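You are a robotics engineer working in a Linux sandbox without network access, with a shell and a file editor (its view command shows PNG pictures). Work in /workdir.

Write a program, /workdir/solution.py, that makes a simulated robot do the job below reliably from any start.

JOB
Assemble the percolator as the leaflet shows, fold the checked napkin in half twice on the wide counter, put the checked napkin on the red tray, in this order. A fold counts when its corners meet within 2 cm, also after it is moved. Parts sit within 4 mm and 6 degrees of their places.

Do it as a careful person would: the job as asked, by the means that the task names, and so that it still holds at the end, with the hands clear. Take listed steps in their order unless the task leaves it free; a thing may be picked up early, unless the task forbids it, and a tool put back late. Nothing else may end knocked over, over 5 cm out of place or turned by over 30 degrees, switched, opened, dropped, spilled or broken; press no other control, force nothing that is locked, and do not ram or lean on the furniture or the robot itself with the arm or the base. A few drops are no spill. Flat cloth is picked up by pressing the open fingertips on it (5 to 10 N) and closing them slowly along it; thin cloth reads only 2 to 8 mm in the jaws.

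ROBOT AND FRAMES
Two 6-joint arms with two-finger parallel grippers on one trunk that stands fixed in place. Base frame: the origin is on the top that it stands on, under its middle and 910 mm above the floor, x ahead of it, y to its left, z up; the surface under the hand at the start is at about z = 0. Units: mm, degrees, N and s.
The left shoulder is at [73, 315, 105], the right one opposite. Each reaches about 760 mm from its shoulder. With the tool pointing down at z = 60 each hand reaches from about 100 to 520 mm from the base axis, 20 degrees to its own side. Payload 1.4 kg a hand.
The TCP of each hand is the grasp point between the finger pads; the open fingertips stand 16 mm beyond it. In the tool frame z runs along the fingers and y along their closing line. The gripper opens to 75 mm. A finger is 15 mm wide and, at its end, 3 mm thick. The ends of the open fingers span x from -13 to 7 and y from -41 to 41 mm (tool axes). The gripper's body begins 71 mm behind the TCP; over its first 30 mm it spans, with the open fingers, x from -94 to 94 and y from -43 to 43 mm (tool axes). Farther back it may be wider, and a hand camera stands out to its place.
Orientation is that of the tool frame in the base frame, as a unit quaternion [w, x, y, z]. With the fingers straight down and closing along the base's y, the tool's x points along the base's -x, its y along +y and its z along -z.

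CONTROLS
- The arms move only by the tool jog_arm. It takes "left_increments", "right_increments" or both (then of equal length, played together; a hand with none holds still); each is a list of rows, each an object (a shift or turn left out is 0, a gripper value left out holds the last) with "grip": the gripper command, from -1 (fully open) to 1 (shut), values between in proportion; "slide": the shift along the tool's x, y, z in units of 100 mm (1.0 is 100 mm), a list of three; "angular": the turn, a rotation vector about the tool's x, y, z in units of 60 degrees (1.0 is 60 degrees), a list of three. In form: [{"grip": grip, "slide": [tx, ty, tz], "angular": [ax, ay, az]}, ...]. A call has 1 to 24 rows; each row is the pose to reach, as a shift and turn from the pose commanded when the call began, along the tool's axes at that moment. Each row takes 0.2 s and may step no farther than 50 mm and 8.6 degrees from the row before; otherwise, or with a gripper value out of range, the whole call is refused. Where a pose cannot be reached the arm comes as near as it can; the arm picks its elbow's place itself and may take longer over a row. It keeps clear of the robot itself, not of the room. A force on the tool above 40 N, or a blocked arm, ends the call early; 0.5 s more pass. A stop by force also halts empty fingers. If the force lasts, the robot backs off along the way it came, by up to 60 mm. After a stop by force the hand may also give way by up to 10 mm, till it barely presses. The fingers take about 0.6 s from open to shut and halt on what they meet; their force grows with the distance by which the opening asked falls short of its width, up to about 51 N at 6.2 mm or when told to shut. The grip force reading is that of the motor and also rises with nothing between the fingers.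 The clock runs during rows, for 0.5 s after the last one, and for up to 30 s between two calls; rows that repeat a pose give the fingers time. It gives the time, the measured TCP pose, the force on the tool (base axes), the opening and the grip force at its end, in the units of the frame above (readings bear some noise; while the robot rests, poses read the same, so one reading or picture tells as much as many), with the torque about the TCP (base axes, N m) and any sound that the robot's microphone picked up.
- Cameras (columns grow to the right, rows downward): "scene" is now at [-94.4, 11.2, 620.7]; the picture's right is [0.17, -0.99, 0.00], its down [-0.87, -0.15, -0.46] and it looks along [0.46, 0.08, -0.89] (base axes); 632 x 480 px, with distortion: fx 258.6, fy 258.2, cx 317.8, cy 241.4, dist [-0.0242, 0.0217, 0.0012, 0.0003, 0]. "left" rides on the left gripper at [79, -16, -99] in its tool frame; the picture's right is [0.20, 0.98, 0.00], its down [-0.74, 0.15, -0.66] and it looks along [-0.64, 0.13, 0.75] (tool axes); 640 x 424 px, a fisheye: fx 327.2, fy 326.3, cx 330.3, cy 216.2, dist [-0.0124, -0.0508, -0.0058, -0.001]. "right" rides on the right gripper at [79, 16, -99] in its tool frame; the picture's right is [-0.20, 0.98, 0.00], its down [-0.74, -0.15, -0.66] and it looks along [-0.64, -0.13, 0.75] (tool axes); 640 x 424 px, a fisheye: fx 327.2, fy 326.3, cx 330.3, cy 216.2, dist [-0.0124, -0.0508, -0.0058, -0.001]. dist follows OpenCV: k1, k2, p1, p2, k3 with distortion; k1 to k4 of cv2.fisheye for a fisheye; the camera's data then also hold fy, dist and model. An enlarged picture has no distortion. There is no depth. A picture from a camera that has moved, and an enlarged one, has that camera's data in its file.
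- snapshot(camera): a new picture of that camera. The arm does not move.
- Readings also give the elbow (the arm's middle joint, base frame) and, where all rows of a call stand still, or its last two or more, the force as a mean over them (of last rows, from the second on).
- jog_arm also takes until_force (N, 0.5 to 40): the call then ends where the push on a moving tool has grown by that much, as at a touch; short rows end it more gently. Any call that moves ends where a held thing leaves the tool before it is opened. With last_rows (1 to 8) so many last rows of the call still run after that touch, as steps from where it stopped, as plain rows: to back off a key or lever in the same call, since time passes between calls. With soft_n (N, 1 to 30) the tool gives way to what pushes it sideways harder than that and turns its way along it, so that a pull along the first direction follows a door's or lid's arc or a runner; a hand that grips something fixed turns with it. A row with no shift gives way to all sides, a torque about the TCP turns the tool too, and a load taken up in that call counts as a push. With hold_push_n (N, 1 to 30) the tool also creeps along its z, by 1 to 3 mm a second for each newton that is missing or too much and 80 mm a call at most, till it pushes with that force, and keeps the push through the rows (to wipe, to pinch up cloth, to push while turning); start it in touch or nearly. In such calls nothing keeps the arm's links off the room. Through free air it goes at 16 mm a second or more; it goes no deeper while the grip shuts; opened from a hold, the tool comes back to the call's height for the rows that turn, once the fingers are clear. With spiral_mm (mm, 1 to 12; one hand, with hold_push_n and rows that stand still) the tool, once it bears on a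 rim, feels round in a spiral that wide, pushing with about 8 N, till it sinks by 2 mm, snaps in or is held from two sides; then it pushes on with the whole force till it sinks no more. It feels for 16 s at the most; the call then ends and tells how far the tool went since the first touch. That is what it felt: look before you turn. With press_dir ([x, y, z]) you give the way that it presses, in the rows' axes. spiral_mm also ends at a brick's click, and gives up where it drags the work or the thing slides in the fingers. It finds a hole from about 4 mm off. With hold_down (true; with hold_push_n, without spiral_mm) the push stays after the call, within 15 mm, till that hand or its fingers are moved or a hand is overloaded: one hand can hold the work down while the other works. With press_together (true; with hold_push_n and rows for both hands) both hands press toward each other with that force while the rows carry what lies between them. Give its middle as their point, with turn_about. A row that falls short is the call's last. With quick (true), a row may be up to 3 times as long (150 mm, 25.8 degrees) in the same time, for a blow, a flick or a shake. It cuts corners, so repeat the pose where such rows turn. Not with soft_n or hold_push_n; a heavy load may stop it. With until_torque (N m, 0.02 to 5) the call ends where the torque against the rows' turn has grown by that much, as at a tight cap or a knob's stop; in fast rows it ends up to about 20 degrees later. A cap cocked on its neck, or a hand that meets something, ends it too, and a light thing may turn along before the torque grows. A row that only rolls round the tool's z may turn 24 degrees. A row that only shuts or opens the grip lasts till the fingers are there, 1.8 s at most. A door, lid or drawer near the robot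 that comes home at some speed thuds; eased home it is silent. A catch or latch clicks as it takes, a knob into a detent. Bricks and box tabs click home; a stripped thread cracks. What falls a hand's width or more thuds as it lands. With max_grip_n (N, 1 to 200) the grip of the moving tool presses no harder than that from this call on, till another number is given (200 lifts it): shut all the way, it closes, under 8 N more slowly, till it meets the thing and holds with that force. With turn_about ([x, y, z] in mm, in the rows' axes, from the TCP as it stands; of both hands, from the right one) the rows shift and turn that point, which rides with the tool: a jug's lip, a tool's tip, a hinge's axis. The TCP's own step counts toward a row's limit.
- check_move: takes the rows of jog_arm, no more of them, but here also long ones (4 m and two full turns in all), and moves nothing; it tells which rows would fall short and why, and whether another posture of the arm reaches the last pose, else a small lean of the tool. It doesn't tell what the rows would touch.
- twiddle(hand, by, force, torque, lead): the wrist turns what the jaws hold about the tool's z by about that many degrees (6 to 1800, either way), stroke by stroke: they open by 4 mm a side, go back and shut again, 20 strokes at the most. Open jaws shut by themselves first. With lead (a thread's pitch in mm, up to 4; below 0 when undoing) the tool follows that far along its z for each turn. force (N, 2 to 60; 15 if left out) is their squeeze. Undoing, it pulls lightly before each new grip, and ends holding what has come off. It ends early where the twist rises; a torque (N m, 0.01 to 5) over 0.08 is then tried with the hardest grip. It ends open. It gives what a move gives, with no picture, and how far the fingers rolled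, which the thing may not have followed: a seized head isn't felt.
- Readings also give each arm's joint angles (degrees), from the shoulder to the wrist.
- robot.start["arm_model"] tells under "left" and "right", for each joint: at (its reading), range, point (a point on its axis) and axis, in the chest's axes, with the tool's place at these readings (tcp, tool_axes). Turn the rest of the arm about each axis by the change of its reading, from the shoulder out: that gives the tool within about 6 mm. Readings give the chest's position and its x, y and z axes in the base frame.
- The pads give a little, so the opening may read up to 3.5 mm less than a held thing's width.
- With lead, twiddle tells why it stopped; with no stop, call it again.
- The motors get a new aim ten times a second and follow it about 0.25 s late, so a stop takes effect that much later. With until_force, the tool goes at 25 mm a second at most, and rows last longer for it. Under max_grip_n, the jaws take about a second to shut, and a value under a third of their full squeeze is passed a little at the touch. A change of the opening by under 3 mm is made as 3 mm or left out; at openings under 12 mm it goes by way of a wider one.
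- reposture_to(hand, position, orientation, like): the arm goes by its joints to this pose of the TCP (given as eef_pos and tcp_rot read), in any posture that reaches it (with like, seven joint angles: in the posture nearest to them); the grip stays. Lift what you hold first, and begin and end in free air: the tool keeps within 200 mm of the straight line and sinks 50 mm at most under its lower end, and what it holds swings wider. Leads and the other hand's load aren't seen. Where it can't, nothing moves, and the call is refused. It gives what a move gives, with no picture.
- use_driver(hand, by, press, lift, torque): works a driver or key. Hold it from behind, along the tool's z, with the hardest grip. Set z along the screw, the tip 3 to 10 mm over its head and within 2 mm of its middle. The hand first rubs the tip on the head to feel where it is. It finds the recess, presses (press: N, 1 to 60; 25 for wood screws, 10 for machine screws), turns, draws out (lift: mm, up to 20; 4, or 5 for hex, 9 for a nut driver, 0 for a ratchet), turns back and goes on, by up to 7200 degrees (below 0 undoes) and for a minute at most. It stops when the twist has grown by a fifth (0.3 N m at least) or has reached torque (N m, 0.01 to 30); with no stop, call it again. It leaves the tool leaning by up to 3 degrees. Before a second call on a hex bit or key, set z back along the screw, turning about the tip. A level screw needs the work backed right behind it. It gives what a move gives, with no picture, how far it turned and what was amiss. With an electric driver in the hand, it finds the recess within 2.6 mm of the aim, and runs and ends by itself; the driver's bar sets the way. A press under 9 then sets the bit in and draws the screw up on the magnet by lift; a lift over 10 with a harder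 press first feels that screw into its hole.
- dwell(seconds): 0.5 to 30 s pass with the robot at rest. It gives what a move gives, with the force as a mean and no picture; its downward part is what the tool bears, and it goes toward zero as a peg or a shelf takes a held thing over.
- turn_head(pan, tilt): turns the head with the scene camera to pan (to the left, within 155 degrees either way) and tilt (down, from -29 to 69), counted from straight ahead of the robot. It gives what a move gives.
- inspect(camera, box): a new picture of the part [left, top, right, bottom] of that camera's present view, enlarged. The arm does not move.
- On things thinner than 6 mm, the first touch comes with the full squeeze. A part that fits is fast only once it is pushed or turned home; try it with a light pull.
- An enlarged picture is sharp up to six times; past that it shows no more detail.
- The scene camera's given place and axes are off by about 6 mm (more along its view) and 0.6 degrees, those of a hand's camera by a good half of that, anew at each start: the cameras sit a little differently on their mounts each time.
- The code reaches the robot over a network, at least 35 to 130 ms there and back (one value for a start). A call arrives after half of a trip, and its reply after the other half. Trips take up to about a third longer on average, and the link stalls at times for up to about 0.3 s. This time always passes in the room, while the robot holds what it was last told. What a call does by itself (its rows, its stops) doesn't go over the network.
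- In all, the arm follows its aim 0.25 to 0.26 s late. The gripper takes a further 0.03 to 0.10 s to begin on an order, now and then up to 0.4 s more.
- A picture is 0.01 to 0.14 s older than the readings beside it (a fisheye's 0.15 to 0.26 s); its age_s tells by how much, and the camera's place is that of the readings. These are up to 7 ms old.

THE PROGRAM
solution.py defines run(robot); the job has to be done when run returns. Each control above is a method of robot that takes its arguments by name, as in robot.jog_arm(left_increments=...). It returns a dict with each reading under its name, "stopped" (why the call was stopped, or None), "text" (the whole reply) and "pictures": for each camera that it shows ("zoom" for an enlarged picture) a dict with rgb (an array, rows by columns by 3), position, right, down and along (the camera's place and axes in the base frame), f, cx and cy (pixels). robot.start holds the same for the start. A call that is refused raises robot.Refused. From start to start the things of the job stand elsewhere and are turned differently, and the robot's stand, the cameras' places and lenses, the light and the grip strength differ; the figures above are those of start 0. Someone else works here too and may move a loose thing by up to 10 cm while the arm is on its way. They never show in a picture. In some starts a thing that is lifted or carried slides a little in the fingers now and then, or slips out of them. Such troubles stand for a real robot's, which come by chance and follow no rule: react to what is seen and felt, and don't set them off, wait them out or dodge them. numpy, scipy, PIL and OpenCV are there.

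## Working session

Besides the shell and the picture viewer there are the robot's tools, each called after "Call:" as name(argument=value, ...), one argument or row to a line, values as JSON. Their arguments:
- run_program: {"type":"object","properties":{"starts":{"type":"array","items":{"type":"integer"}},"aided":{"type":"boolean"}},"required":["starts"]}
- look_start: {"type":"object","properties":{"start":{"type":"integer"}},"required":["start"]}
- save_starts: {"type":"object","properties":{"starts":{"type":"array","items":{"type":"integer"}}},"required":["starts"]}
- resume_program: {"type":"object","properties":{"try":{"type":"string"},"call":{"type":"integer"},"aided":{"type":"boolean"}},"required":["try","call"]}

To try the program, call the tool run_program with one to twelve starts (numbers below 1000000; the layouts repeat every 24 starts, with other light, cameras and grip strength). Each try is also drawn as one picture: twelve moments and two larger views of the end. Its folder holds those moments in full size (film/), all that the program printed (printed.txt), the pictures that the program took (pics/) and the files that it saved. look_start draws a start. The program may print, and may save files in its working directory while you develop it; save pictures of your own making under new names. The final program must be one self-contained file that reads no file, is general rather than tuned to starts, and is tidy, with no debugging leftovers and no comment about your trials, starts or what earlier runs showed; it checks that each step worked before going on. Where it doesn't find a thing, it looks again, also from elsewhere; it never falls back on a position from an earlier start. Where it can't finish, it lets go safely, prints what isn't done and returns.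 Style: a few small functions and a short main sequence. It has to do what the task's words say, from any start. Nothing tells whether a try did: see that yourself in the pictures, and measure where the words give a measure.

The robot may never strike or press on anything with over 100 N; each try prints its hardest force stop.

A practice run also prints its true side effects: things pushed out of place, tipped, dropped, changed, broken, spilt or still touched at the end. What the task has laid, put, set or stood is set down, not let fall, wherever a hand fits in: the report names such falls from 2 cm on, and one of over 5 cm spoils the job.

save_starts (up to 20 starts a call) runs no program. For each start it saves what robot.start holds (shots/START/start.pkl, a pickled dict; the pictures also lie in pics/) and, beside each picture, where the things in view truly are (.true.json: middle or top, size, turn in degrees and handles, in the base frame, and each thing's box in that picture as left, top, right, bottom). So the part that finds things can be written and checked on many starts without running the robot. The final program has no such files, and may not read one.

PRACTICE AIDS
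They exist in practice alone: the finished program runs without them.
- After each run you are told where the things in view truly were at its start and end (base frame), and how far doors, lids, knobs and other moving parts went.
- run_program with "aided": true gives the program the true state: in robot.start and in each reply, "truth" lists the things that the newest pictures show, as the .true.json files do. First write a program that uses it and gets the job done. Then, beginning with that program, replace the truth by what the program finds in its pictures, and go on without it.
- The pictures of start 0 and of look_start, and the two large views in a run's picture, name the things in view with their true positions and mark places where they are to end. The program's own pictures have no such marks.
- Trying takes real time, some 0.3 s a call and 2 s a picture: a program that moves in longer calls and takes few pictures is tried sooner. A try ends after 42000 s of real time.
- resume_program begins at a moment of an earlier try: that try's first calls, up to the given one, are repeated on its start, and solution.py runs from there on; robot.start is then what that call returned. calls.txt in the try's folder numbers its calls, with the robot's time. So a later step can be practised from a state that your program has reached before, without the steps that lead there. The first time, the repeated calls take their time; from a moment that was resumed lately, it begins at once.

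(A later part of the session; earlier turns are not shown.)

```bash
cd /workdir && wc -l dev/src/*.py && cat dev/src/f_folding.py
```

```text
  192 dev/src/a_geometry.py
  272 dev/src/b_robot.py
  168 dev/src/c_parts.py
  245 dev/src/d_assembly.py
  127 dev/src/e_cloth_vision.py
  286 dev/src/f_folding.py
  125 dev/src/g_delivery.py
   24 dev/src/z_main.py
 1439 total
# ---------------------------------------------------------------- handling the napkin

PRESS, OPENING = 9, 60  # the force of the fingertips on the cloth, and the opening that a pinch begins with
LEVEL = -1  # the tilt at which both fingers bear about alike once they press
LANDING = 275  # x of the fingertips when they have laid a fold down
ON_CLOTH = lattice(range(-30, 46, 5), [LEVEL], [0])
IN_AIR = lattice(range(-30, 51, 5), range(-10, 61, 10), [0])
AT_CORNER = {'left': (25, -9, 40), 'right': (0, -9, -35)}
BITE = 38  # the opening with which a corner is scraped up
LAID = (18, 13), (20, 14)


def slanted(arm, p, forward, lean, tilt, swing):
    """The pose with the tips at p that closes along `forward` turned by the swing, tilts that way and leans inward."""
    yaw = heading(forward) + swing
    return tilted(tips_at(p, yaw - 90 * arm.sign, lean), towards(yaw), tilt)


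def upper_side(T):
    """The way from the lower finger of a tilted hand to the upper one."""
    return T[:3, 1] * np.sign(T[2, 1])


def plan_hands(points, forward, wishes, stances, posts):
    """For both hands, the stances (lean, tilt, skew) nearest to the wished ones that leave them room; and that room."""
    rooms, bodies, costs = [], [], []
    for arm, p in points.items():
        room, body = zip(*(arm.clearance(slanted(arm, p, forward, *stance), posts) for stance in stances))
        rooms.append(np.array(room))
        bodies.append(np.array(body))
        costs.append(np.sum(((stances - wishes[arm]) / [20, 15, 12]) ** 2, 1) + 0.5 * np.maximum(15 - rooms[-1], 0))
    a, b = bodies[0][:, None, :, None], bodies[1][:, None]
    apart = np.min(norm(a[..., :3] - b[..., :3]) - a[..., 3] - b[..., 3], (2, 3)) - 40
    i, j = np.unravel_index(np.argmin(costs[0][:, None] + costs[1] + 0.5 * np.maximum(30 - apart, 0)), apart.shape)
    return dict(zip(points, stances[[i, j]])), min(rooms[0][i], rooms[1][j], apart[i, j])


def motion(centre, move, angle):
    """A level motion that turns things about the centre and shifts them."""
    return rigid(about_z(angle), centre + move) @ rigid(p=-centre)


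class Napkin:
    """Where the napkin lies, and the ways of sliding it."""

    def __init__(self, rig):
        self.rig = rig
        self.posts = self.seen = self.rim = self.corners = None

    def look(self, near=None):
        """Find the napkin, on the counter's right part or near a given place, and what stands round it."""
        self.seen = overview(self.rig, COUNTER if near is None else plane(near - 200, near + 200, 1, 2))
        self.rim = silhouette(self.seen)
        self.corners = corners_of(self.rim)
        self.C = report(self)  # dbg

    @property
    def middle(self):
        return self.corners.mean(0)

    @property
    def forward(self):
        near_left, near_right, far_right, far_left = self.corners
        return unit(far_left - near_left + far_right - near_right)

    @property
    def sides(self):
        """The napkin's lengths away from the robot and across."""
        edges = norm(self.corners - np.roll(self.corners, 1, 0))
        return np.array([edges[::2].mean(), edges[1::2].mean()])

    def edge(self, p, way):
        """The point where the napkin ends, going that way from p."""
        offsets = self.rim - p
        reach = offsets[np.abs(offsets @ np.cross(way, UP)) < 25] @ way
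        return p + way * np.median(reach[reach > 0])

    def check(self, arms, sigma):
        if not all(calibrate(arm, self.seen, sigma) for arm in arms):
            raise Trouble('the napkin is not where it was seen')

    def approach(self, arm, p, yaws, motions, width):
        """Press the open fingers on the cloth at p, in the pose that leaves the hand most room during the motions."""
        rig, poses = self.rig, [tips_at(p, yaw, lean) for yaw in yaws for lean in (0, -15, 15, -30, 30)]
        rooms = [min(arm.clearance(M @ T, self.posts)[0] for M in [rigid(p=UP * 30), *motions]) for T in poses]
        best = np.argmax(np.minimum(rooms, 20) - [60 * T[2, 2] - 0.02 * arm.solve(T)[1] for T in poses])
        say('  approach', arm.side, p[:2], yaws[best // 5], best % 5, rooms[best])  # dbg
        if rooms[best] < -10:
            raise Trouble('there is no room for the hand')
        rig.go({arm: arm.swing(arm.raised(poses[best], 210))}, width=width)
        rig.go({arm: arm.raised(poses[best], 110)})
        self.check([arm], 3)
        rig.go({arm: arm.raised(poses[best], 55)}, step=25)
        rig.settle({arm: shift(poses[best], UP * 22)}, 2, step=25)
        rig.touch(arm, p[2] + 1, PRESS, 10)

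    def slide(self, arm, p, motions, yaws=np.arange(0, 360, 15)):
        """Press on the cloth at p and take it through the motions; its layers keep their places on each other."""
        self.approach(arm, p, yaws, [np.eye(4), *motions[::-3]], 75)
        arm.log = []  # dbg
        first = arm.pose
        for M in [*motions, motions[-1]]:
            self.rig.level([arm], PRESS)
            step = motion(arm.tip, (apply(M @ first, TIP) - arm.tip) * FLAT, np.degrees(gap(arm.pose, M @ first)[5]))
            self.rig.go({arm: step @ arm.pose}, 12, 5, hold_push_n=PRESS, press_dir=downward(arm), hold_down=True)
        say('  slid', (gap(first, arm.pose) * [1, 1, 1, 57, 57, 57])[[0, 1, 5]].round(), len(arm.log))  # dbg
        self.rig.go({arm: shift(arm.pose, UP * 45)}, step=15)
        self.rig.rise(arm, 200)


class Folding:
    """Folds the napkin by pinching it up along its middle with both hands and laying it down doubled."""

    def __init__(self, napkin):
        self.rig, self.napkin = napkin.rig, napkin

    def grips(self, insets, ahead):
        """The points near the middle of the left and right edge at which the hands pinch."""
        napkin = self.napkin
        across = unit([1, -1, -1, 1] @ napkin.corners)
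        middle = napkin.middle + napkin.forward * ahead
        return {arm: napkin.edge(middle, across * arm.sign) - across * arm.sign * inset
                for arm, inset in zip(self.rig.arms, insets)}

    def route(self, grips, forward, stances, steps):
        """The hands' poses at each step (ahead, height, tilt) from the grip points, each planned from the one before."""
        paths = {arm: [] for arm in grips}
        for ahead, height, tilt in steps:
            points = {arm: p + forward * ahead + UP * height for arm, p in grips.items()}
            wishes = {arm: (stances[arm][0], tilt, 0) for arm in grips}
            stances, room = plan_hands(points, forward, wishes, IN_AIR, self.napkin.posts)
            if room < 8: say('  tight', ahead, height, *stances.values(), room)  # dbg
            for arm in grips:
                paths[arm].append(slanted(arm, points[arm], forward, *stances[arm]))
        return paths

    def descend(self, grips, stances, opening):
        """Bring the open hands just over the grip points, checking on the way that they see the napkin where it was."""
        rig, forward = self.rig, self.napkin.forward
        paths = self.route(grips, forward, stances, [(0, 80, 0), (0, 130, 0), (0, 240, 30)])
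        low = {arm: slanted(arm, grips[arm], forward, *stances[arm]) for arm in grips}
        rig.go({arm: arm.swing(path[2]) for arm, path in paths.items()}, width=75)
        rig.go({arm: path[1] for arm, path in paths.items()})
        for arm in grips:
            if not arm.mount.any():
                arm.find_mount()
        self.napkin.check(grips, 0.5)
        rig.go({arm: [paths[arm][0], shift(low[arm], UP * 30)] for arm in grips}, step=25, width=opening)
        self.napkin.check(grips, 0.5)
        rig.settle({arm: shift(T, UP * 10) for arm, T in low.items()}, 1.2, step=25)
        return low

    def pinch(self, opening, press_till):
        """Press the fingertips on the cloth, gather a ridge between them, and shut them on it."""
        rig, arms = self.rig, self.rig.arms
        for arm in arms:
            arm.log = []  # dbg
            rig.touch(arm, 0, PRESS, 8, hold_down=True)
        for width in range(opening - 12, max(press_till, 12) - 1, -12):
            rig.level(arms, PRESS)
            for arm in arms: arm.log.append(0)  # dbg
            rig.jog(dict.fromkeys(arms, [jog_row(np.eye(4), width + more) for more in (8, 4, 0, 0)]),
                    hold_push_n=PRESS, press_dir=downward(*arms), hold_down=True)
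        say('level', *[str(a.log).replace(',', '') for a in arms]); [close(a, 'o') for a in arms]  # dbg
        if press_till:
            for arm in arms:
                rig.push(arm, 1, 10)
        options = {} if press_till else dict(hold_push_n=PRESS, press_dir=downward(*arms))
        while not rig.jog(dict.fromkeys(arms, [jog_row(np.eye(4), 0)] * 3), **options):
            pass
        say('pinch', *[arm.width for arm in arms])  # dbg
        if min(arm.width for arm in arms) < 1:
            raise Trouble('the fingers catch no cloth')

    def let_go(self, forward, stances):
        """Raise the upper fingers of the tilted hands off the cloth, and draw the lower ones out from under it."""
        rig = self.rig
        opened = {arm: shift(arm.pose, 18 * upper_side(arm.pose)) for arm in rig.arms}
        rig.go(opened, step=8, width=38)
        clear = {arm: apply(T, TIP) - 25 * unit(T[:3, 2] * FLAT) for arm, T in opened.items()}
        rig.go(self.route(clear, forward, stances, [(0, 10, 45), (-10, 30, 45), (25, 145, 45)]), step=15)

    def landing(self):
        """The place between the pot and the microwave where a fold is laid down."""
        pot, (wall, radius, _) = self.napkin.posts[0][0], self.napkin.posts[-1]
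        return np.array([LANDING, min((pot[1] - 44 + wall[1] + radius) / 2, -150), 0])

    def fold(self, insets, ahead, opening, press_till, way=-1, stretch=8):
        rig, napkin = self.rig, self.napkin
        grips, forward, hang = self.grips(insets, ahead), napkin.forward, napkin.sides[0] / 2 - 10
        stances, room = plan_hands(grips, forward, dict.fromkeys(grips, (0, LEVEL, 0)), ON_CLOTH, napkin.posts)
        say('stances', *stances.values(), room)  # dbg
        low = self.descend(grips, stances, opening)
        self.pinch(opening, press_till)
        apart = {arm: np.cross(UP, forward) * arm.sign * stretch / 2 for arm in grips}
        grips = {arm: p + apart[arm] for arm, p in grips.items()}
        rig.go({arm: shift(T, UP * 55 + apart[arm]) for arm, T in low.items()}, step=15)
        tent(napkin)  # dbg
        rig.go(self.route(grips, forward, stances, [(0, 70, 0), (0, 110, 10), (0, hang + 20, 20 - 10 * way)]), step=15)
        half = norm(np.subtract(*grips.values())) / 2
        ends = {arm: self.landing() + [115 * (way > 0), arm.sign * half, 0] for arm in grips}
        steps = [(hang + 45, hang + 20, 40), (hang + 25, hang, 40), (hang - 20, hang - 20, 40), (hang - 60, hang - 52, 40), (10, 20, 45), (0, 13, 45)]
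        if way > 0:
            steps = [(-hang - 30, hang + 20, 10), (-hang - 15, hang, 0), (25 - hang, hang - 20, 0), (62 - hang, hang - 52, -10), (-10, 20, -30), (0, 13, -30)]
        paths = self.route(ends, towards(0), stances, steps)
        rig.go({arm: path[0] for arm, path in paths.items()}, step=15)
        hung(napkin)  # dbg
        rig.go({arm: path[1:] for arm, path in paths.items()}, step=15)
        self.let_go(towards(0), stances)

    def turn(self):
        """Turn the doubled napkin to the right till its long sides point away from the robot."""
        napkin = self.napkin
        for _ in range(5):
            length, width = napkin.sides
            angle, move = -92 * (length < width) - heading(napkin.forward), self.landing() + [20, 25, 0] - napkin.middle
            say('turn', angle, move)  # dbg
            if abs(angle) < 10 and norm(move) < 40:
                return
            napkin.slide(self.rig.right, napkin.middle,
                         [motion(napkin.middle, move * f, angle * f) for f in np.linspace(0.1, 1, 10)], np.array([0, 180]) - angle + 90)
            napkin.look()
        raise Trouble('the napkin does not turn')

    def scrape(self, arm, corner):
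        """Sweep a corner with all its layers into the jaws. The soft wrist, bent by the drag, keeps the outer finger down."""
        rig, forward, stance = self.rig, self.napkin.forward, AT_CORNER[arm.side]
        out = about_z(stance[2]) @ forward

        def beside(distance, z):
            return arm.raised(slanted(arm, corner + out * (distance - BITE / 2), forward, *stance), z)

        def drag(distances, widths):
            rows = [jog_row(inv(arm.pose) @ shift(arm.pose, -out * d), width) for d, width in zip(distances, widths)]
            rig.jog({arm: rows}, hold_push_n=PRESS + 1, press_dir=downward(arm), hold_down=True)

        rig.go({arm: arm.swing(beside(15, 220))}, width=BITE)
        rig.go({arm: beside(15, 120)})
        calibrate(arm, self.napkin.seen, 2)
        rig.go({arm: beside(15, 45)})
        corner = corner_seen(arm, corner, out)
        rig.settle({arm: beside(15, 18)}, 3, step=15)
        rig.touch(arm, 0, 4, 8)
        corner = corner_seen(arm, corner, out)
        rig.go({arm: shift(arm.pose, UP * 25)}, step=10)
        rig.settle({arm: beside(5, 8)}, step=10)
        rig.push(arm, PRESS + 1, 6, hold_down=True)
        start = arm.tip
        tilt = lambda: round(np.degrees(np.arcsin(arm.pose[2, 1] * np.sign(arm.pose[:3, 1] @ out)))); log = [round((start - corner) @ out + BITE / 2)]  # dbg
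        for _ in range(7):
            if (start - arm.tip) @ out < 3:
                drag((3, 6, 9), [None] * 3)
        log += [tilt(), round((start - arm.tip) @ out)]; close(arm, 'b')  # dbg
        drag(np.arange(1, 7) * 1.5, BITE - np.arange(1, 7) * 4)
        log += [tilt(), round((start - arm.tip) @ out)]; close(arm, 'b')  # dbg
        rig.jaws(arm, 0, 0)
        rig.go({arm: shift(arm.pose, UP * 35 + out * 20)}, step=10)
        rig.go({arm: beside(-35, 50)}, step=10)
        left_behind = (outermost(silhouette(layers(arm.look(), plane(corner - 90, corner + 90, 1, 1))), out) - corner) @ out
        say('scrape', log, arm.width, round(left_behind), str(apply(inv(arm.pose), nap(rig)[0][[0, 3]]).round().astype(int).tolist()).replace(' ', '') * (arm is rig.right)); close(arm, 'c')  # dbg
        if arm.width < 1:
            raise Trouble('the fingers catch no cloth')
        rig.go({arm: arm.raised(slanted(arm, corner - out * 28, forward, 30, 0, stance[2] / 2), 20)}, step=10)
        return corner - out * 28

    def flip(self):
        """Take the far corners of the doubled napkin, draw it out a little, and lay them on the near ones."""
        rig, napkin, forward = self.rig, self.napkin, self.napkin.forward
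        grips = {arm: self.scrape(arm, corner) for arm, corner in zip(rig.arms[::-1], napkin.corners[2:])}
        rel(napkin, 'held', rig.right.tip)  # dbg
        stances = dict.fromkeys(grips, (30, 0, 0))
        rig.go(self.route(grips, forward, stances, [(0, 60, 20), (25, 105, 30), (60, 150, 40)]), step=12)
        end = napkin.middle - forward * 20
        rim = silhouette(layers(rig.scene(end[0] + np.array([-110, 110]), end[1] + np.array([-160, 160])), plane(end - 170, end + 170, 1, 1)))
        ends = {}
        for arm, (short, inset) in zip(grips, LAID):
            outward = np.cross(UP, forward) * arm.sign
            ends[arm] = outermost(rim, unit(outward - 1.5 * forward)) + forward * short - outward * inset + UP * 8 * (arm is rig.left)
        rel(napkin, 'up', *ends.values()); keep(rig)  # dbg
        paths = self.route(ends, forward, stances, [(130, 140, 30), (92, 103, 30), (55, 67, 40), (22, 34, 40), (0, 15, 40)])
        rig.go(paths, step=12)
        rig.settle({arm: path[-1] for arm, path in paths.items()}, 2.5)
        close(rig.right, 'g'); close(rig.left, 'g'); rel(napkin, 'down', rig.right.tip)  # dbg
        self.let_go(forward, stances)
```

View /workdir/pics/m.png

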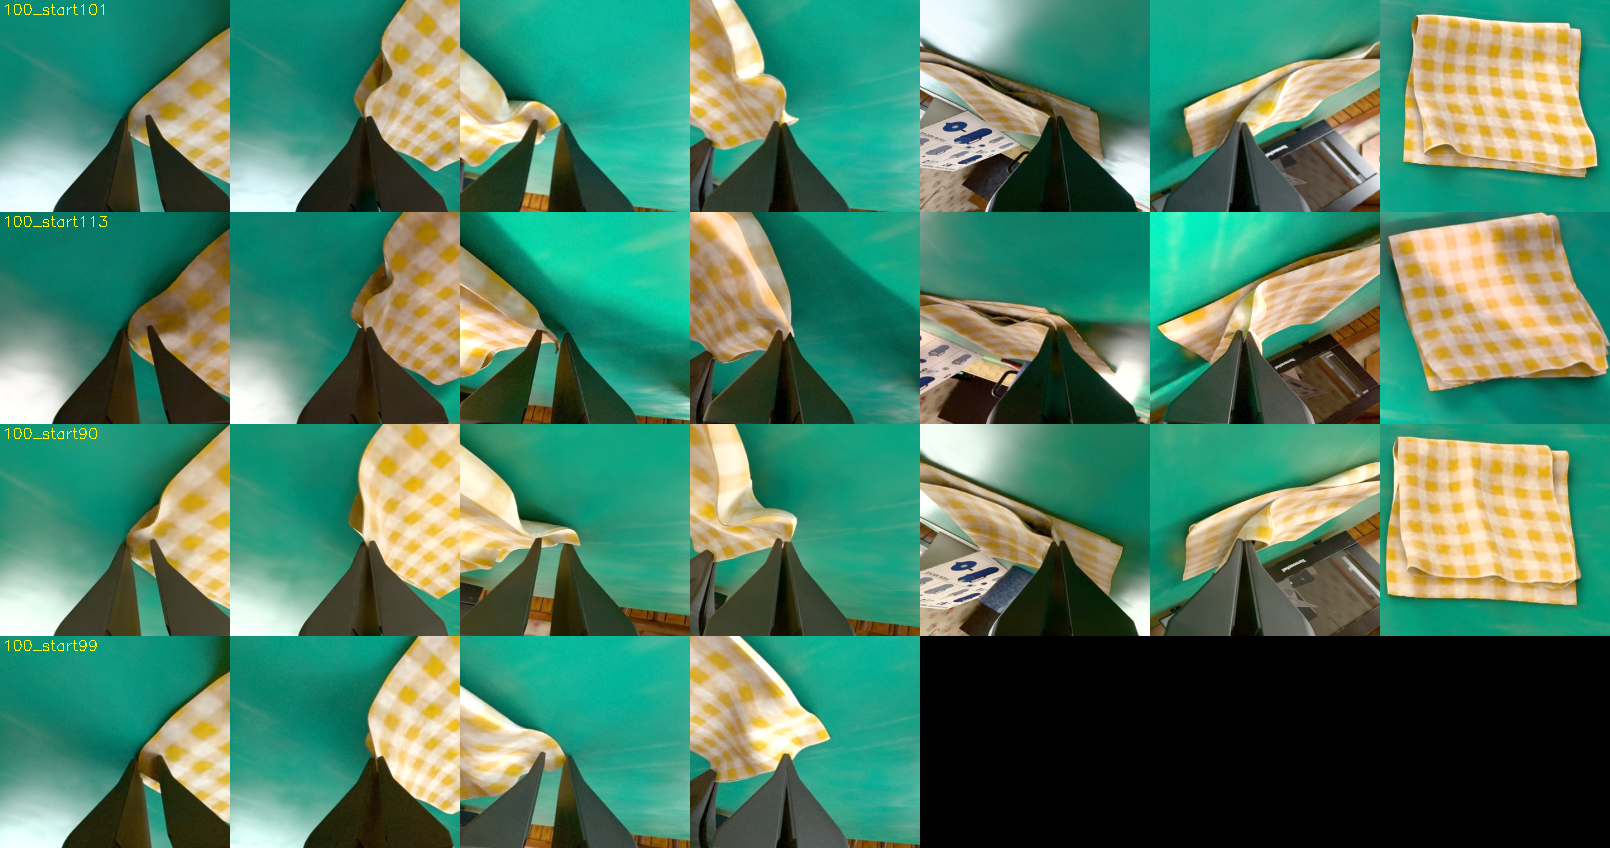

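```bash
cd /workdir && cat dev/src/a_geometry.py dev/src/b_robot.py
```

```text
"""Assemble the percolator, fold the checked napkin twice and lay it on the red tray."""
import os, pickle  # dbg
import re
from collections import namedtuple
from contextlib import suppress

import cv2
import numpy as np
from scipy.ndimage import grey_erosion, uniform_filter1d
from scipy.spatial.transform import Rotation

UP = np.array([0.0, 0.0, 1.0])
FLAT = np.array([1.0, 1.0, 0.0])


class Trouble(Exception):
    """A step went wrong in a way that may be worth another attempt."""


def attempt(step, *arguments, tries):
    """Do a step, beginning it anew after trouble."""
    for left in reversed(range(tries)):
        try:
            return step(*arguments)
        except Trouble as trouble:
            say('TROUBLE', step.__name__, trouble)  # dbg
            if not left:
                raise
            print(f'Trying again: {trouble}')


QUIET = [0]  # dbg
def say(*a):  # dbg
    with np.printoptions(precision=1, suppress=True, linewidth=200), open('asm.txt' if QUIET[0] else 'out.txt', 'a') as f:  # dbg
        print(' '.join(' '.join(f'{x:.2f}' if isinstance(x, (float, np.floating)) else str(x) for x in a).split()), file=f)  # dbg
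# ---------------------------------------------------------------- geometry

def rigid(R=np.eye(3), p=(0, 0, 0)):
    T = np.eye(4)
    T[:3, :3], T[:3, 3] = R, p
    return T


def inv(T):
    return rigid(T[:3, :3].T, -T[:3, :3].T @ T[:3, 3])


def apply(T, points):
    return np.asarray(points, float) @ T[:3, :3].T + T[:3, 3]


def rotvec(v):
    return Rotation.from_rotvec(v).as_matrix()


def turn_of(R):
    return Rotation.from_matrix(R).as_rotvec()


def about_z(degrees):
    return rotvec(UP * np.radians(degrees))


def norm(v):
    return np.linalg.norm(v, axis=-1)


def unit(v):
    return np.asarray(v, float) / np.linalg.norm(v)


def heading(v):
    return np.degrees(np.arctan2(v[1], v[0]))


def towards(degrees):
    return about_z(degrees)[:, 0]


def at_height(p, z):
    return np.array([p[0], p[1], z], float)


def shift(T, d):
    return rigid(T[:3, :3], T[:3, 3] + d)


def gap(A, B):
    """Shift and turn (base axes) that lead from pose A to pose B."""
    return np.r_[B[:3, 3] - A[:3, 3], turn_of(B[:3, :3] @ A[:3, :3].T)]


def nudge(T, d):
    return rigid(rotvec(d[3:]) @ T[:3, :3], T[:3, 3] + d[:3])


def line(A, B, step):
    d = gap(A, B)
    n = int(norm(d[:3]) / step) + 1
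    return [nudge(A, d * (i + 1) / n) for i in range(n)]


def circle(centre, radius, n=24):
    a = np.linspace(0, 2 * np.pi, n, endpoint=False)
    return np.asarray(centre, float) + radius * np.c_[np.cos(a), np.sin(a), 0 * a]


def lattice(*axes):
    return np.array(np.meshgrid(*axes, indexing='ij'), float).reshape(len(axes), -1).T


def plane(lo, hi, z, res):
    x, y = np.meshgrid(np.arange(lo[0], hi[0], res), np.arange(lo[1], hi[1], res), indexing='ij')
    return np.dstack([x, y, 0 * x + z])


TIP = np.array([-3.0, 0.0, 16.0])  # between the fingertips, in the tool frame


def tips_at(p, yaw, lean=0):
    """Tool pose with the fingertips at p, pointing down but leaning towards yaw."""
    R = Rotation.from_euler('ZY', [yaw, 180 - lean], degrees=True).as_matrix()
    return rigid(R, np.asarray(p, float) - R @ TIP)


def tilted(T, way, degrees):
    """The tool pose T, turned about its fingertips so that it points more that way."""
    R = rotvec(np.cross(way, UP) * np.radians(degrees)) @ T[:3, :3]
    return rigid(R, apply(T, TIP) - R @ TIP)


# ---------------------------------------------------------------- pictures

def sample(image, uv):
    """The image's values at the pixels uv; NaN outside it."""
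    uv = np.asarray(uv, np.float32)
    return cv2.remap(image, uv[..., 0], uv[..., 1], cv2.INTER_LINEAR,
                     borderMode=cv2.BORDER_CONSTANT, borderValue=(np.nan,) * 4)


def blur(image, sigma):
    return cv2.GaussianBlur(image.astype(np.float32), (0, 0), sigma)


class View:
    """A picture with its camera, and a mask of what is hidden by the hand or its load."""

    def __init__(self, picture):
        self.rgb = picture['rgb'].astype(np.float32)
        self.hidden = np.zeros(self.rgb.shape[:2], np.uint8)
        self.f = np.array([picture['f'], picture.get('fy', picture['f'])])
        self.centre = np.array([picture['cx'], picture['cy']])
        self.model, self.k = picture.get('model'), picture.get('dist')
        axes = np.array([picture['right'], picture['down'], picture['along']]).T
        self.pose = rigid(Rotation.from_matrix(axes).as_matrix(), picture['position'])

    @property
    def eye(self):
        return self.pose[:3, 3]

    def pixels(self, points):
        c, k = (np.asarray(points, float) - self.eye) @ self.pose[:3, :3], self.k
        if self.model == 'fisheye':
            r = np.hypot(c[..., 0], c[..., 1]) + 1e-9
            t = np.arctan2(r, c[..., 2])
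            xy = c[..., :2] * (t * np.polyval([*k[::-1], 1], np.minimum(t, 1.3) ** 2) / r)[..., None]
        else:
            xy = c[..., :2] / np.maximum(c[..., 2:], 1e-3)
            if self.model == 'radial':
                r2 = np.sum(xy * xy, -1, keepdims=True)
                p = np.array([k[3], k[2]])
                xy = xy * (np.polyval([k[4], k[1], k[0], 1], r2) + 2 * (xy @ p)[..., None]) + p * r2
        return xy * self.f + self.centre

    def box(self, points):
        """The part of the picture that holds these points."""
        uv, size = self.pixels(points), np.array(self.rgb.shape[1::-1])
        lo = np.clip(uv.min(0), 0, size - 60)
        return [int(u) for u in (*lo, *np.clip(uv.max(0), lo + 60, size))]

    def hide(self, points):
        hull = cv2.convexHull(np.clip(self.pixels(points), -3000, 3000).astype(np.int32))
        cv2.fillConvexPoly(self.hidden, hull, 1)

    def top_down(self, grid):
        """The colours at the points of a level grid; NaN where they aren't seen."""
        image = sample(np.where(self.hidden[..., None] > 0, np.float32('nan'), self.rgb), self.pixels(grid))
        d = grid - self.eye
        image[(-d[..., 2] < 0.25 * norm(d)) | (d @ self.pose[:3, 2] < 0.45 * norm(d))] = np.nan
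        return image


# ---------------------------------------------------------------- the robot

JOINTS = [0, 1, 3, 4, 5, 6]  # the joints that move
DRIFT = np.diag(np.r_[np.full(6, np.radians(0.15)), 2, 2, 2] ** 2)
FINGER = np.array([(x, y, z) for z, xs, ys in ((17.5, (7, -9), (-1, 3.5)), (-45, (8, -60), (-1.5, 20)))
                   for x in xs for y in ys])
FINGER_OUTLINES = [  # (y, z) of the open fingers' edges as the left camera sees them against the tool's plane x = 0
    np.array([(-53.9, -23.2), (-46.9, -4.7), (-44.4, 10.3), (-42.4, 23.3), (-40.9, 24.1),
              (-39.4, 23.3), (-36.7, 10.3), (-34.9, -4.7), (-33.7, -23.2)]),
    np.array([(27, -23.2), (30.7, -4.7), (35, 11.5), (41, 22.8), (43.2, 24.8),
              (44.7, 23.5), (46.7, 11.5), (49.7, -4.7), (57, -21.2)])]
HAND_BALLS = np.array([(-15, 22, -25, 24), (-15, -22, -25, 24), (-25, 30, -85, 30), (-25, -30, -85, 30),
                       (-44, 0, -125, 42), (30, 0, -120, 15), (80, 0, -114, 32)], float)


def read_pose(reply, side):
    w, x, y, z = reply[side + '_tcp_rot']
    return rigid(Rotation.from_quat([x, y, z, w]).as_matrix(), reply[side + '_eef_pos'])


class Arm:
    """One arm. Its true pose is the read one with joint offsets and a shift that are learnt from pictures."""

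    def __init__(self, rig, side):
        start = rig.robot.start
        model, chest = start['arm_model'][side], np.array(start['chest position'])
        self.rig, self.side, self.sign = rig, side, 1 if side == 'left' else -1
        self.zero, self.limits = np.radians(model['at'])[JOINTS], np.radians(model['range'])[JOINTS]
        self.points = np.array(model['point'])[JOINTS] + chest
        self.axes = np.array([unit(model['axis'][j]) for j in JOINTS])
        self.tool = rigid(Rotation.from_matrix(np.array(model['tool_axes']).T).as_matrix(), model['tcp'] + chest)
        self.base = self.points[0] * FLAT
        self.log = []  # dbg
        self.lens = View(start['pictures'][side])
        self.camera = inv(read_pose(start, side)) @ self.lens.pose
        self.offsets, self.bias, self.mount = np.zeros(6), np.zeros(3), np.zeros(3)
        self.cov = np.diag(np.r_[np.radians([1.5, 2, 2, 4, 3, 4]), 8, 8, 3] ** 2)

    def chain(self, q):
        """The tool's pose, its Jacobian and the joints' places at the angles q."""
        T, axes, points = np.eye(4), [], []
        for axis, point, angle in zip(self.axes, self.points, q - self.zero):
            axes.append(T[:3, :3] @ axis)
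            points.append(apply(T, point))
            R = rotvec(axis * angle)
            T = T @ rigid(R, point - R @ point)
        T = T @ self.tool
        return T, np.c_[np.cross(axes, T[:3, 3] - points), axes].T, np.array(points)

    def invert(self, T, q):
        weight = np.array([1, 1, 1, 200, 200, 200])
        for _ in range(40):
            now, J, _ = self.chain(q)
            e, J = gap(now, T) * weight, J * weight[:, None]
            if np.abs(e).max() < 0.05:
                break
            dq = np.linalg.solve(J.T @ J + 25 * np.eye(6), J.T @ e)
            q = q + dq * min(1, 0.4 / np.abs(dq).max())
        return q, np.abs(e).max() < 0.5

    def solve(self, T):
        """The joint readings for the true pose T, and the degrees they have to spare."""
        q, found = self.invert(shift(T, -self.bias), np.radians([self.bearing(T[:3, 3]), 25, 80, 70, 90, 0]))
        q = q - self.offsets
        return q, np.degrees(min(*(q - self.limits[:, 0]), *(self.limits[:, 1] - q))) if found else -99

    def update(self, reply):
        self.read, self.width = read_pose(reply, self.side), reply[self.side + '_width']
        self.moment = np.array(reply[self.side + '_moment'])
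        self.q = self.invert(self.read, np.radians(reply[self.side + '_joint angles'])[JOINTS])[0]

    @property
    def pose(self):
        return shift(self.chain(self.q + self.offsets)[0], self.bias)

    @property
    def tip(self):
        return apply(self.pose, TIP)

    def bearing(self, p):
        return heading(p - self.base)

    def raised(self, T, z):
        """The pose T with its tips at the height z, leaning outward by as much more as the joints need."""
        p = at_height(apply(T, TIP), z)
        for angle in np.arange(0, 90, 2):
            pose = tilted(shift(T, p - apply(T, TIP)), towards(self.bearing(p)), angle)
            if self.solve(pose)[1] > 3:
                return pose
        raise Trouble(f'the {self.side} hand cannot reach {np.round(p)}')

    def swing(self, goal):
        """A path to the goal that curves round the arm's base."""
        ends = [(self.bearing(T[:3, 3]), norm((T[:3, 3] - self.base)[:2]), T[2, 3]) for T in (self.pose, goal)]
        first, last = (about_z(-end[0]) @ T[:3, :3] for end, T in zip(ends, (self.pose, goal)))
        turn = turn_of(last @ first.T)
        return [rigid(about_z(a) @ rotvec(turn * i / 4) @ first, self.base + r * towards(a) + UP * z)
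                for i, (a, r, z) in enumerate(np.linspace(*ends, 5))][1:]

    def clearance(self, T, posts=()):
        """The room (mm) between the hand at T and its own arm or the posts (place, radius, top), and the hand as balls."""
        q, spare = self.solve(T)
        shoulder, elbow, *wrist = self.chain(q)[2][1:5]
        balls, radii = np.vstack([apply(T, HAND_BALLS[:, :3]), wrist]), np.r_[HAND_BALLS[:, 3], 45, 42]
        link = elbow - shoulder
        along = np.clip((balls - shoulder) @ link / (link @ link), 0, 1)
        room = [norm(balls - shoulder - along[:, None] * link) - 36, np.r_[999, 999, balls[2:, 2]]]
        for place, radius, top in (*posts, (self.base, 58, 150)):
            room.append(np.hypot(np.maximum(norm((balls - place)[:, :2]) - radius, 0), np.maximum(balls[:, 2] - top, 0)))
        return min(np.min(room - radii), 3 * spare) if spare > 2 else spare - 100, np.c_[balls, radii]

    def sensitivity(self, p):
        """How the place and turn of the hand at the point p depend on the offsets and the shift."""
        T, J, _ = self.chain(self.q + self.offsets)
        J[:3] += np.cross(J[3:].T, p - T[:3, 3]).T
        return np.c_[J, np.eye(6, 3)]

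    def learn(self, p, error, sigma):
        """Kalman update with the seen error of the hand's place and turn at the point p."""
        H, cov = self.sensitivity(p), self.cov + DRIFT
        gain = cov @ H.T @ np.linalg.inv(H @ cov @ H.T + np.diag(sigma) ** 2)
        step = gain @ error
        self.offsets, self.bias, self.cov = self.offsets + step[:6], self.bias + step[6:], cov - gain @ H @ cov

    def learn_height(self, p, z, sigma):
        self.learn(p, [0, 0, z - p[2], 0, 0, 0], [99, 99, sigma, 1, 1, 1])

    def look(self, points=None):
        """A picture of the hand's camera, enlarged on the points if there are any."""
        robot = self.rig.robot
        self.lens.pose = self.pose @ shift(self.camera, self.mount)
        if points is None:
            view = View(robot.snapshot(camera=self.side)['pictures'][self.side])
        else:
            view = View(robot.inspect(camera=self.side, box=self.lens.box(points))['pictures']['zoom'])
        view.pose = self.pose @ shift(inv(self.read) @ view.pose, self.mount)
        for sign in (-1, 1):
            view.hide(apply(self.pose, (FINGER + [0, self.width / 2, 0]) * [1, sign, 1]))
        return view

    def find_mount(self):
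        """Work out where the camera sits from where it shows the fully open fingers."""
        view, mirror = self.look(), np.array([1, self.sign, 1])
        grid = np.roll(plane((-75, -45), (75, 40), 0, 0.25), 1, -1) * mirror
        image = np.sqrt(np.nan_to_num(sample(view.rgb, view.pixels(apply(self.pose, grid)))))
        gy, gz = np.gradient(cv2.GaussianBlur(image, (0, 0), 1.5), axis=(0, 1))
        eye, rows, values = apply(inv(self.pose), view.eye), [], []
        for outline in FINGER_OUTLINES:
            score = 0
            for a, b in zip(outline, outline[1:]):
                t = unit(b - a)
                edge = np.sqrt(norm(gy * t[1] - gz * t[0])) - 0.5 * np.sqrt(norm(gy * t[0] + gz * t[1]))
                for i, j in np.round((np.linspace(a, b, 10)[1:-1] + [75, 45]) * 4).astype(int):
                    score = score + edge[i - 48:i + 49, j - 48:j + 49]
            seen = np.array(np.unravel_index(cv2.GaussianBlur(score, (0, 0), 1).argmax(), score.shape)) / 4 - 12
            ray = unit(np.r_[0, outline[4] + seen] * mirror - eye)
            rows.append(np.eye(3) - np.outer(ray, ray))
            values.append(rows[-1] @ (np.r_[0, outline[4]] * mirror - eye))
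        A, b = np.vstack(rows), np.concatenate(values)
        move = np.linalg.solve(A.T @ A + 0.0025 * np.eye(3), A.T @ b)
        say('mount', self.side, move, np.abs(A @ move - b).max())  # dbg
        if np.abs(A @ move - b).max() > 0.8:
            return False
        self.mount = self.mount + move
        return True


class Rig:
    """Both arms and the scene camera."""

    def __init__(self, robot):
        self.robot, self.clicked, self.on_cloth = robot, False, False
        self.arms = self.left, self.right = Arm(self, 'left'), Arm(self, 'right')
        self.lens = View(robot.start['pictures']['scene'])
        for arm in self.arms:
            arm.update(robot.start)

    def jog(self, rows, **options):
        """Play the rows, and tell whether all of them ran. Cloth that springs off the pads merely ends the call."""
        try:
            reply = self.robot.jog_arm(**{arm.side + '_increments': r for arm, r in rows.items()}, **options)
        except self.robot.Refused as refusal:
            say('REFUSED', str(refusal)[:200])  # dbg
            raise Trouble(str(refusal))
        for arm in self.arms:
            arm.update(reply)
        self.clicked |= bool(re.search('^heard.*(snap|click)', reply['text'], re.MULTILINE))
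        notes = [l[:230] for l in reply['text'].split('\n') if 'reach' in l or 'leant' in l or l.startswith('heard')]  # dbg
        if reply['stopped'] or notes: say('NOTE', str(reply['stopped'])[:130], notes)  # dbg
        if reply['stopped'] and not (self.on_cloth and 'left the tool' in reply['stopped']):
            raise Trouble(reply['stopped'])
        return not reply['stopped']

    def go(self, paths, step=40, turn=8, width=None, **options):
        """Lead the arms together through their true poses, by at most `step` mm and `turn` degrees a row."""
        arms = list(paths)
        origin = now = [arm.read for arm in arms]
        rows, stages = [], list(zip(*(path if isinstance(path, list) else [path] for path in paths.values())))
        for goals in stages:
            gaps = np.array([gap(T, arm.chain(arm.solve(goal)[0])[0]) for arm, T, goal in zip(arms, now, goals)])
            n = int(max(*norm(gaps[:, :3]) / step, *np.degrees(norm(gaps[:, 3:])) / turn)) + 1
            rows += [[nudge(T, d * (i + 1) / n) for T, d in zip(now, gaps)] for i in range(n)]
            now = rows[-1]
        while rows:
            batch = {arm: [jog_row(inv(origin[k]) @ row[k], width) for row in rows[:24]] for k, arm in enumerate(arms)}
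            if self.jog(batch, **options):
                origin, rows = rows[:24][-1], rows[24:]
            else:
                passed = np.argmin([norm(gap(arms[0].pose, goals[0])) for goals in stages])
                return self.go(dict(zip(arms, map(list, zip(*stages[passed:])))), step, turn, width, **options)

    def settle(self, goals, tolerance=1.5, **options):
        """Go to the goals, and make up for what the soft joints fall short by."""
        self.go(goals, **options)
        for _ in range(2):
            short = {arm: T for arm, T in goals.items()
                     if norm(gap(arm.pose, T) * [1, 1, 1, 100, 100, 100]) > tolerance}
            if short:
                self.go(short)

    def jaws(self, arm, *widths):
        self.jog({arm: [jog_row(np.eye(4), width) for width in widths]})

    def push(self, arm, force, rows, **options):
        """Press straight down with that force for so many rows."""
        self.jog({arm: [jog_row(np.eye(4), None)] * rows}, hold_push_n=force, press_dir=downward(arm), **options)

    def level(self, arms, force):
        """Rock the open, pressing hands till the fingertips of each bear about alike."""
        for arm in list(arms) * 8:
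            axis = unit(np.cross(arm.pose[:3, 1], UP))
            excess = arm.moment @ axis / max(force * arm.width / 2000, 0.2)
            if abs(excess) > 0.4:
                arm.log.append(round(100 * arm.moment @ axis))  # dbg
                goal = tilted(arm.pose, np.cross(UP, axis), np.clip(excess * abs(excess), -0.6, 0.6))
                self.jog({arm: [jog_row(inv(arm.pose) @ goal, None)] * 2},
                         hold_push_n=force, press_dir=downward(arm), hold_down=True)

    def touch(self, arm, z, force=3, rows=5, **options):
        """Lower the fingertips on to a surface at the height z, and learn the hand's height from it."""
        self.push(arm, force, rows, **options)
        corners = apply(arm.pose, lattice((-8, 6), (-arm.width / 2, arm.width / 2), [16]))
        say('  touch', arm.side, corners[:, 2].min() - z)  # dbg
        arm.learn_height(corners[corners[:, 2].argmin()], z, 0.3)

    def rise(self, arm, z):
        """Take the hand straight up to the height z, leaning it as far as that needs."""
        if arm.tip[2] < z:
            self.go({arm: [arm.raised(arm.pose, h) for h in np.linspace(arm.tip[2], z, 4)[1:]]}, step=25)

    def park(self):
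        """Hold the hands high, out of the scene camera's way."""
        goals = {arm: tips_at(arm.base + [280, 0, 375], 0, 70) for arm in self.arms}
        self.go({arm: arm.swing(T) for arm, T in goals.items() if norm(gap(arm.pose, T)[:3]) > 30}, step=45)

    def scene(self, xs, ys, zs=(0,)):
        """An enlarged picture of the scene camera that holds this region."""
        return View(self.robot.inspect(camera='scene', box=self.lens.box(lattice(xs, ys, zs)))['pictures']['zoom'])


def downward(*arms):
    """The way down in the tools' axes."""
    return unit(-sum(arm.pose[2, :3] for arm in arms)).tolist()


def jog_row(T, width):
    row = {'slide': (T[:3, 3] / 100).tolist(), 'angular': (np.degrees(turn_of(T[:3, :3])) / 60).tolist()}
    if width is not None:
        row['grip'] = float(1 - 2 * width / 75)
    return row
```

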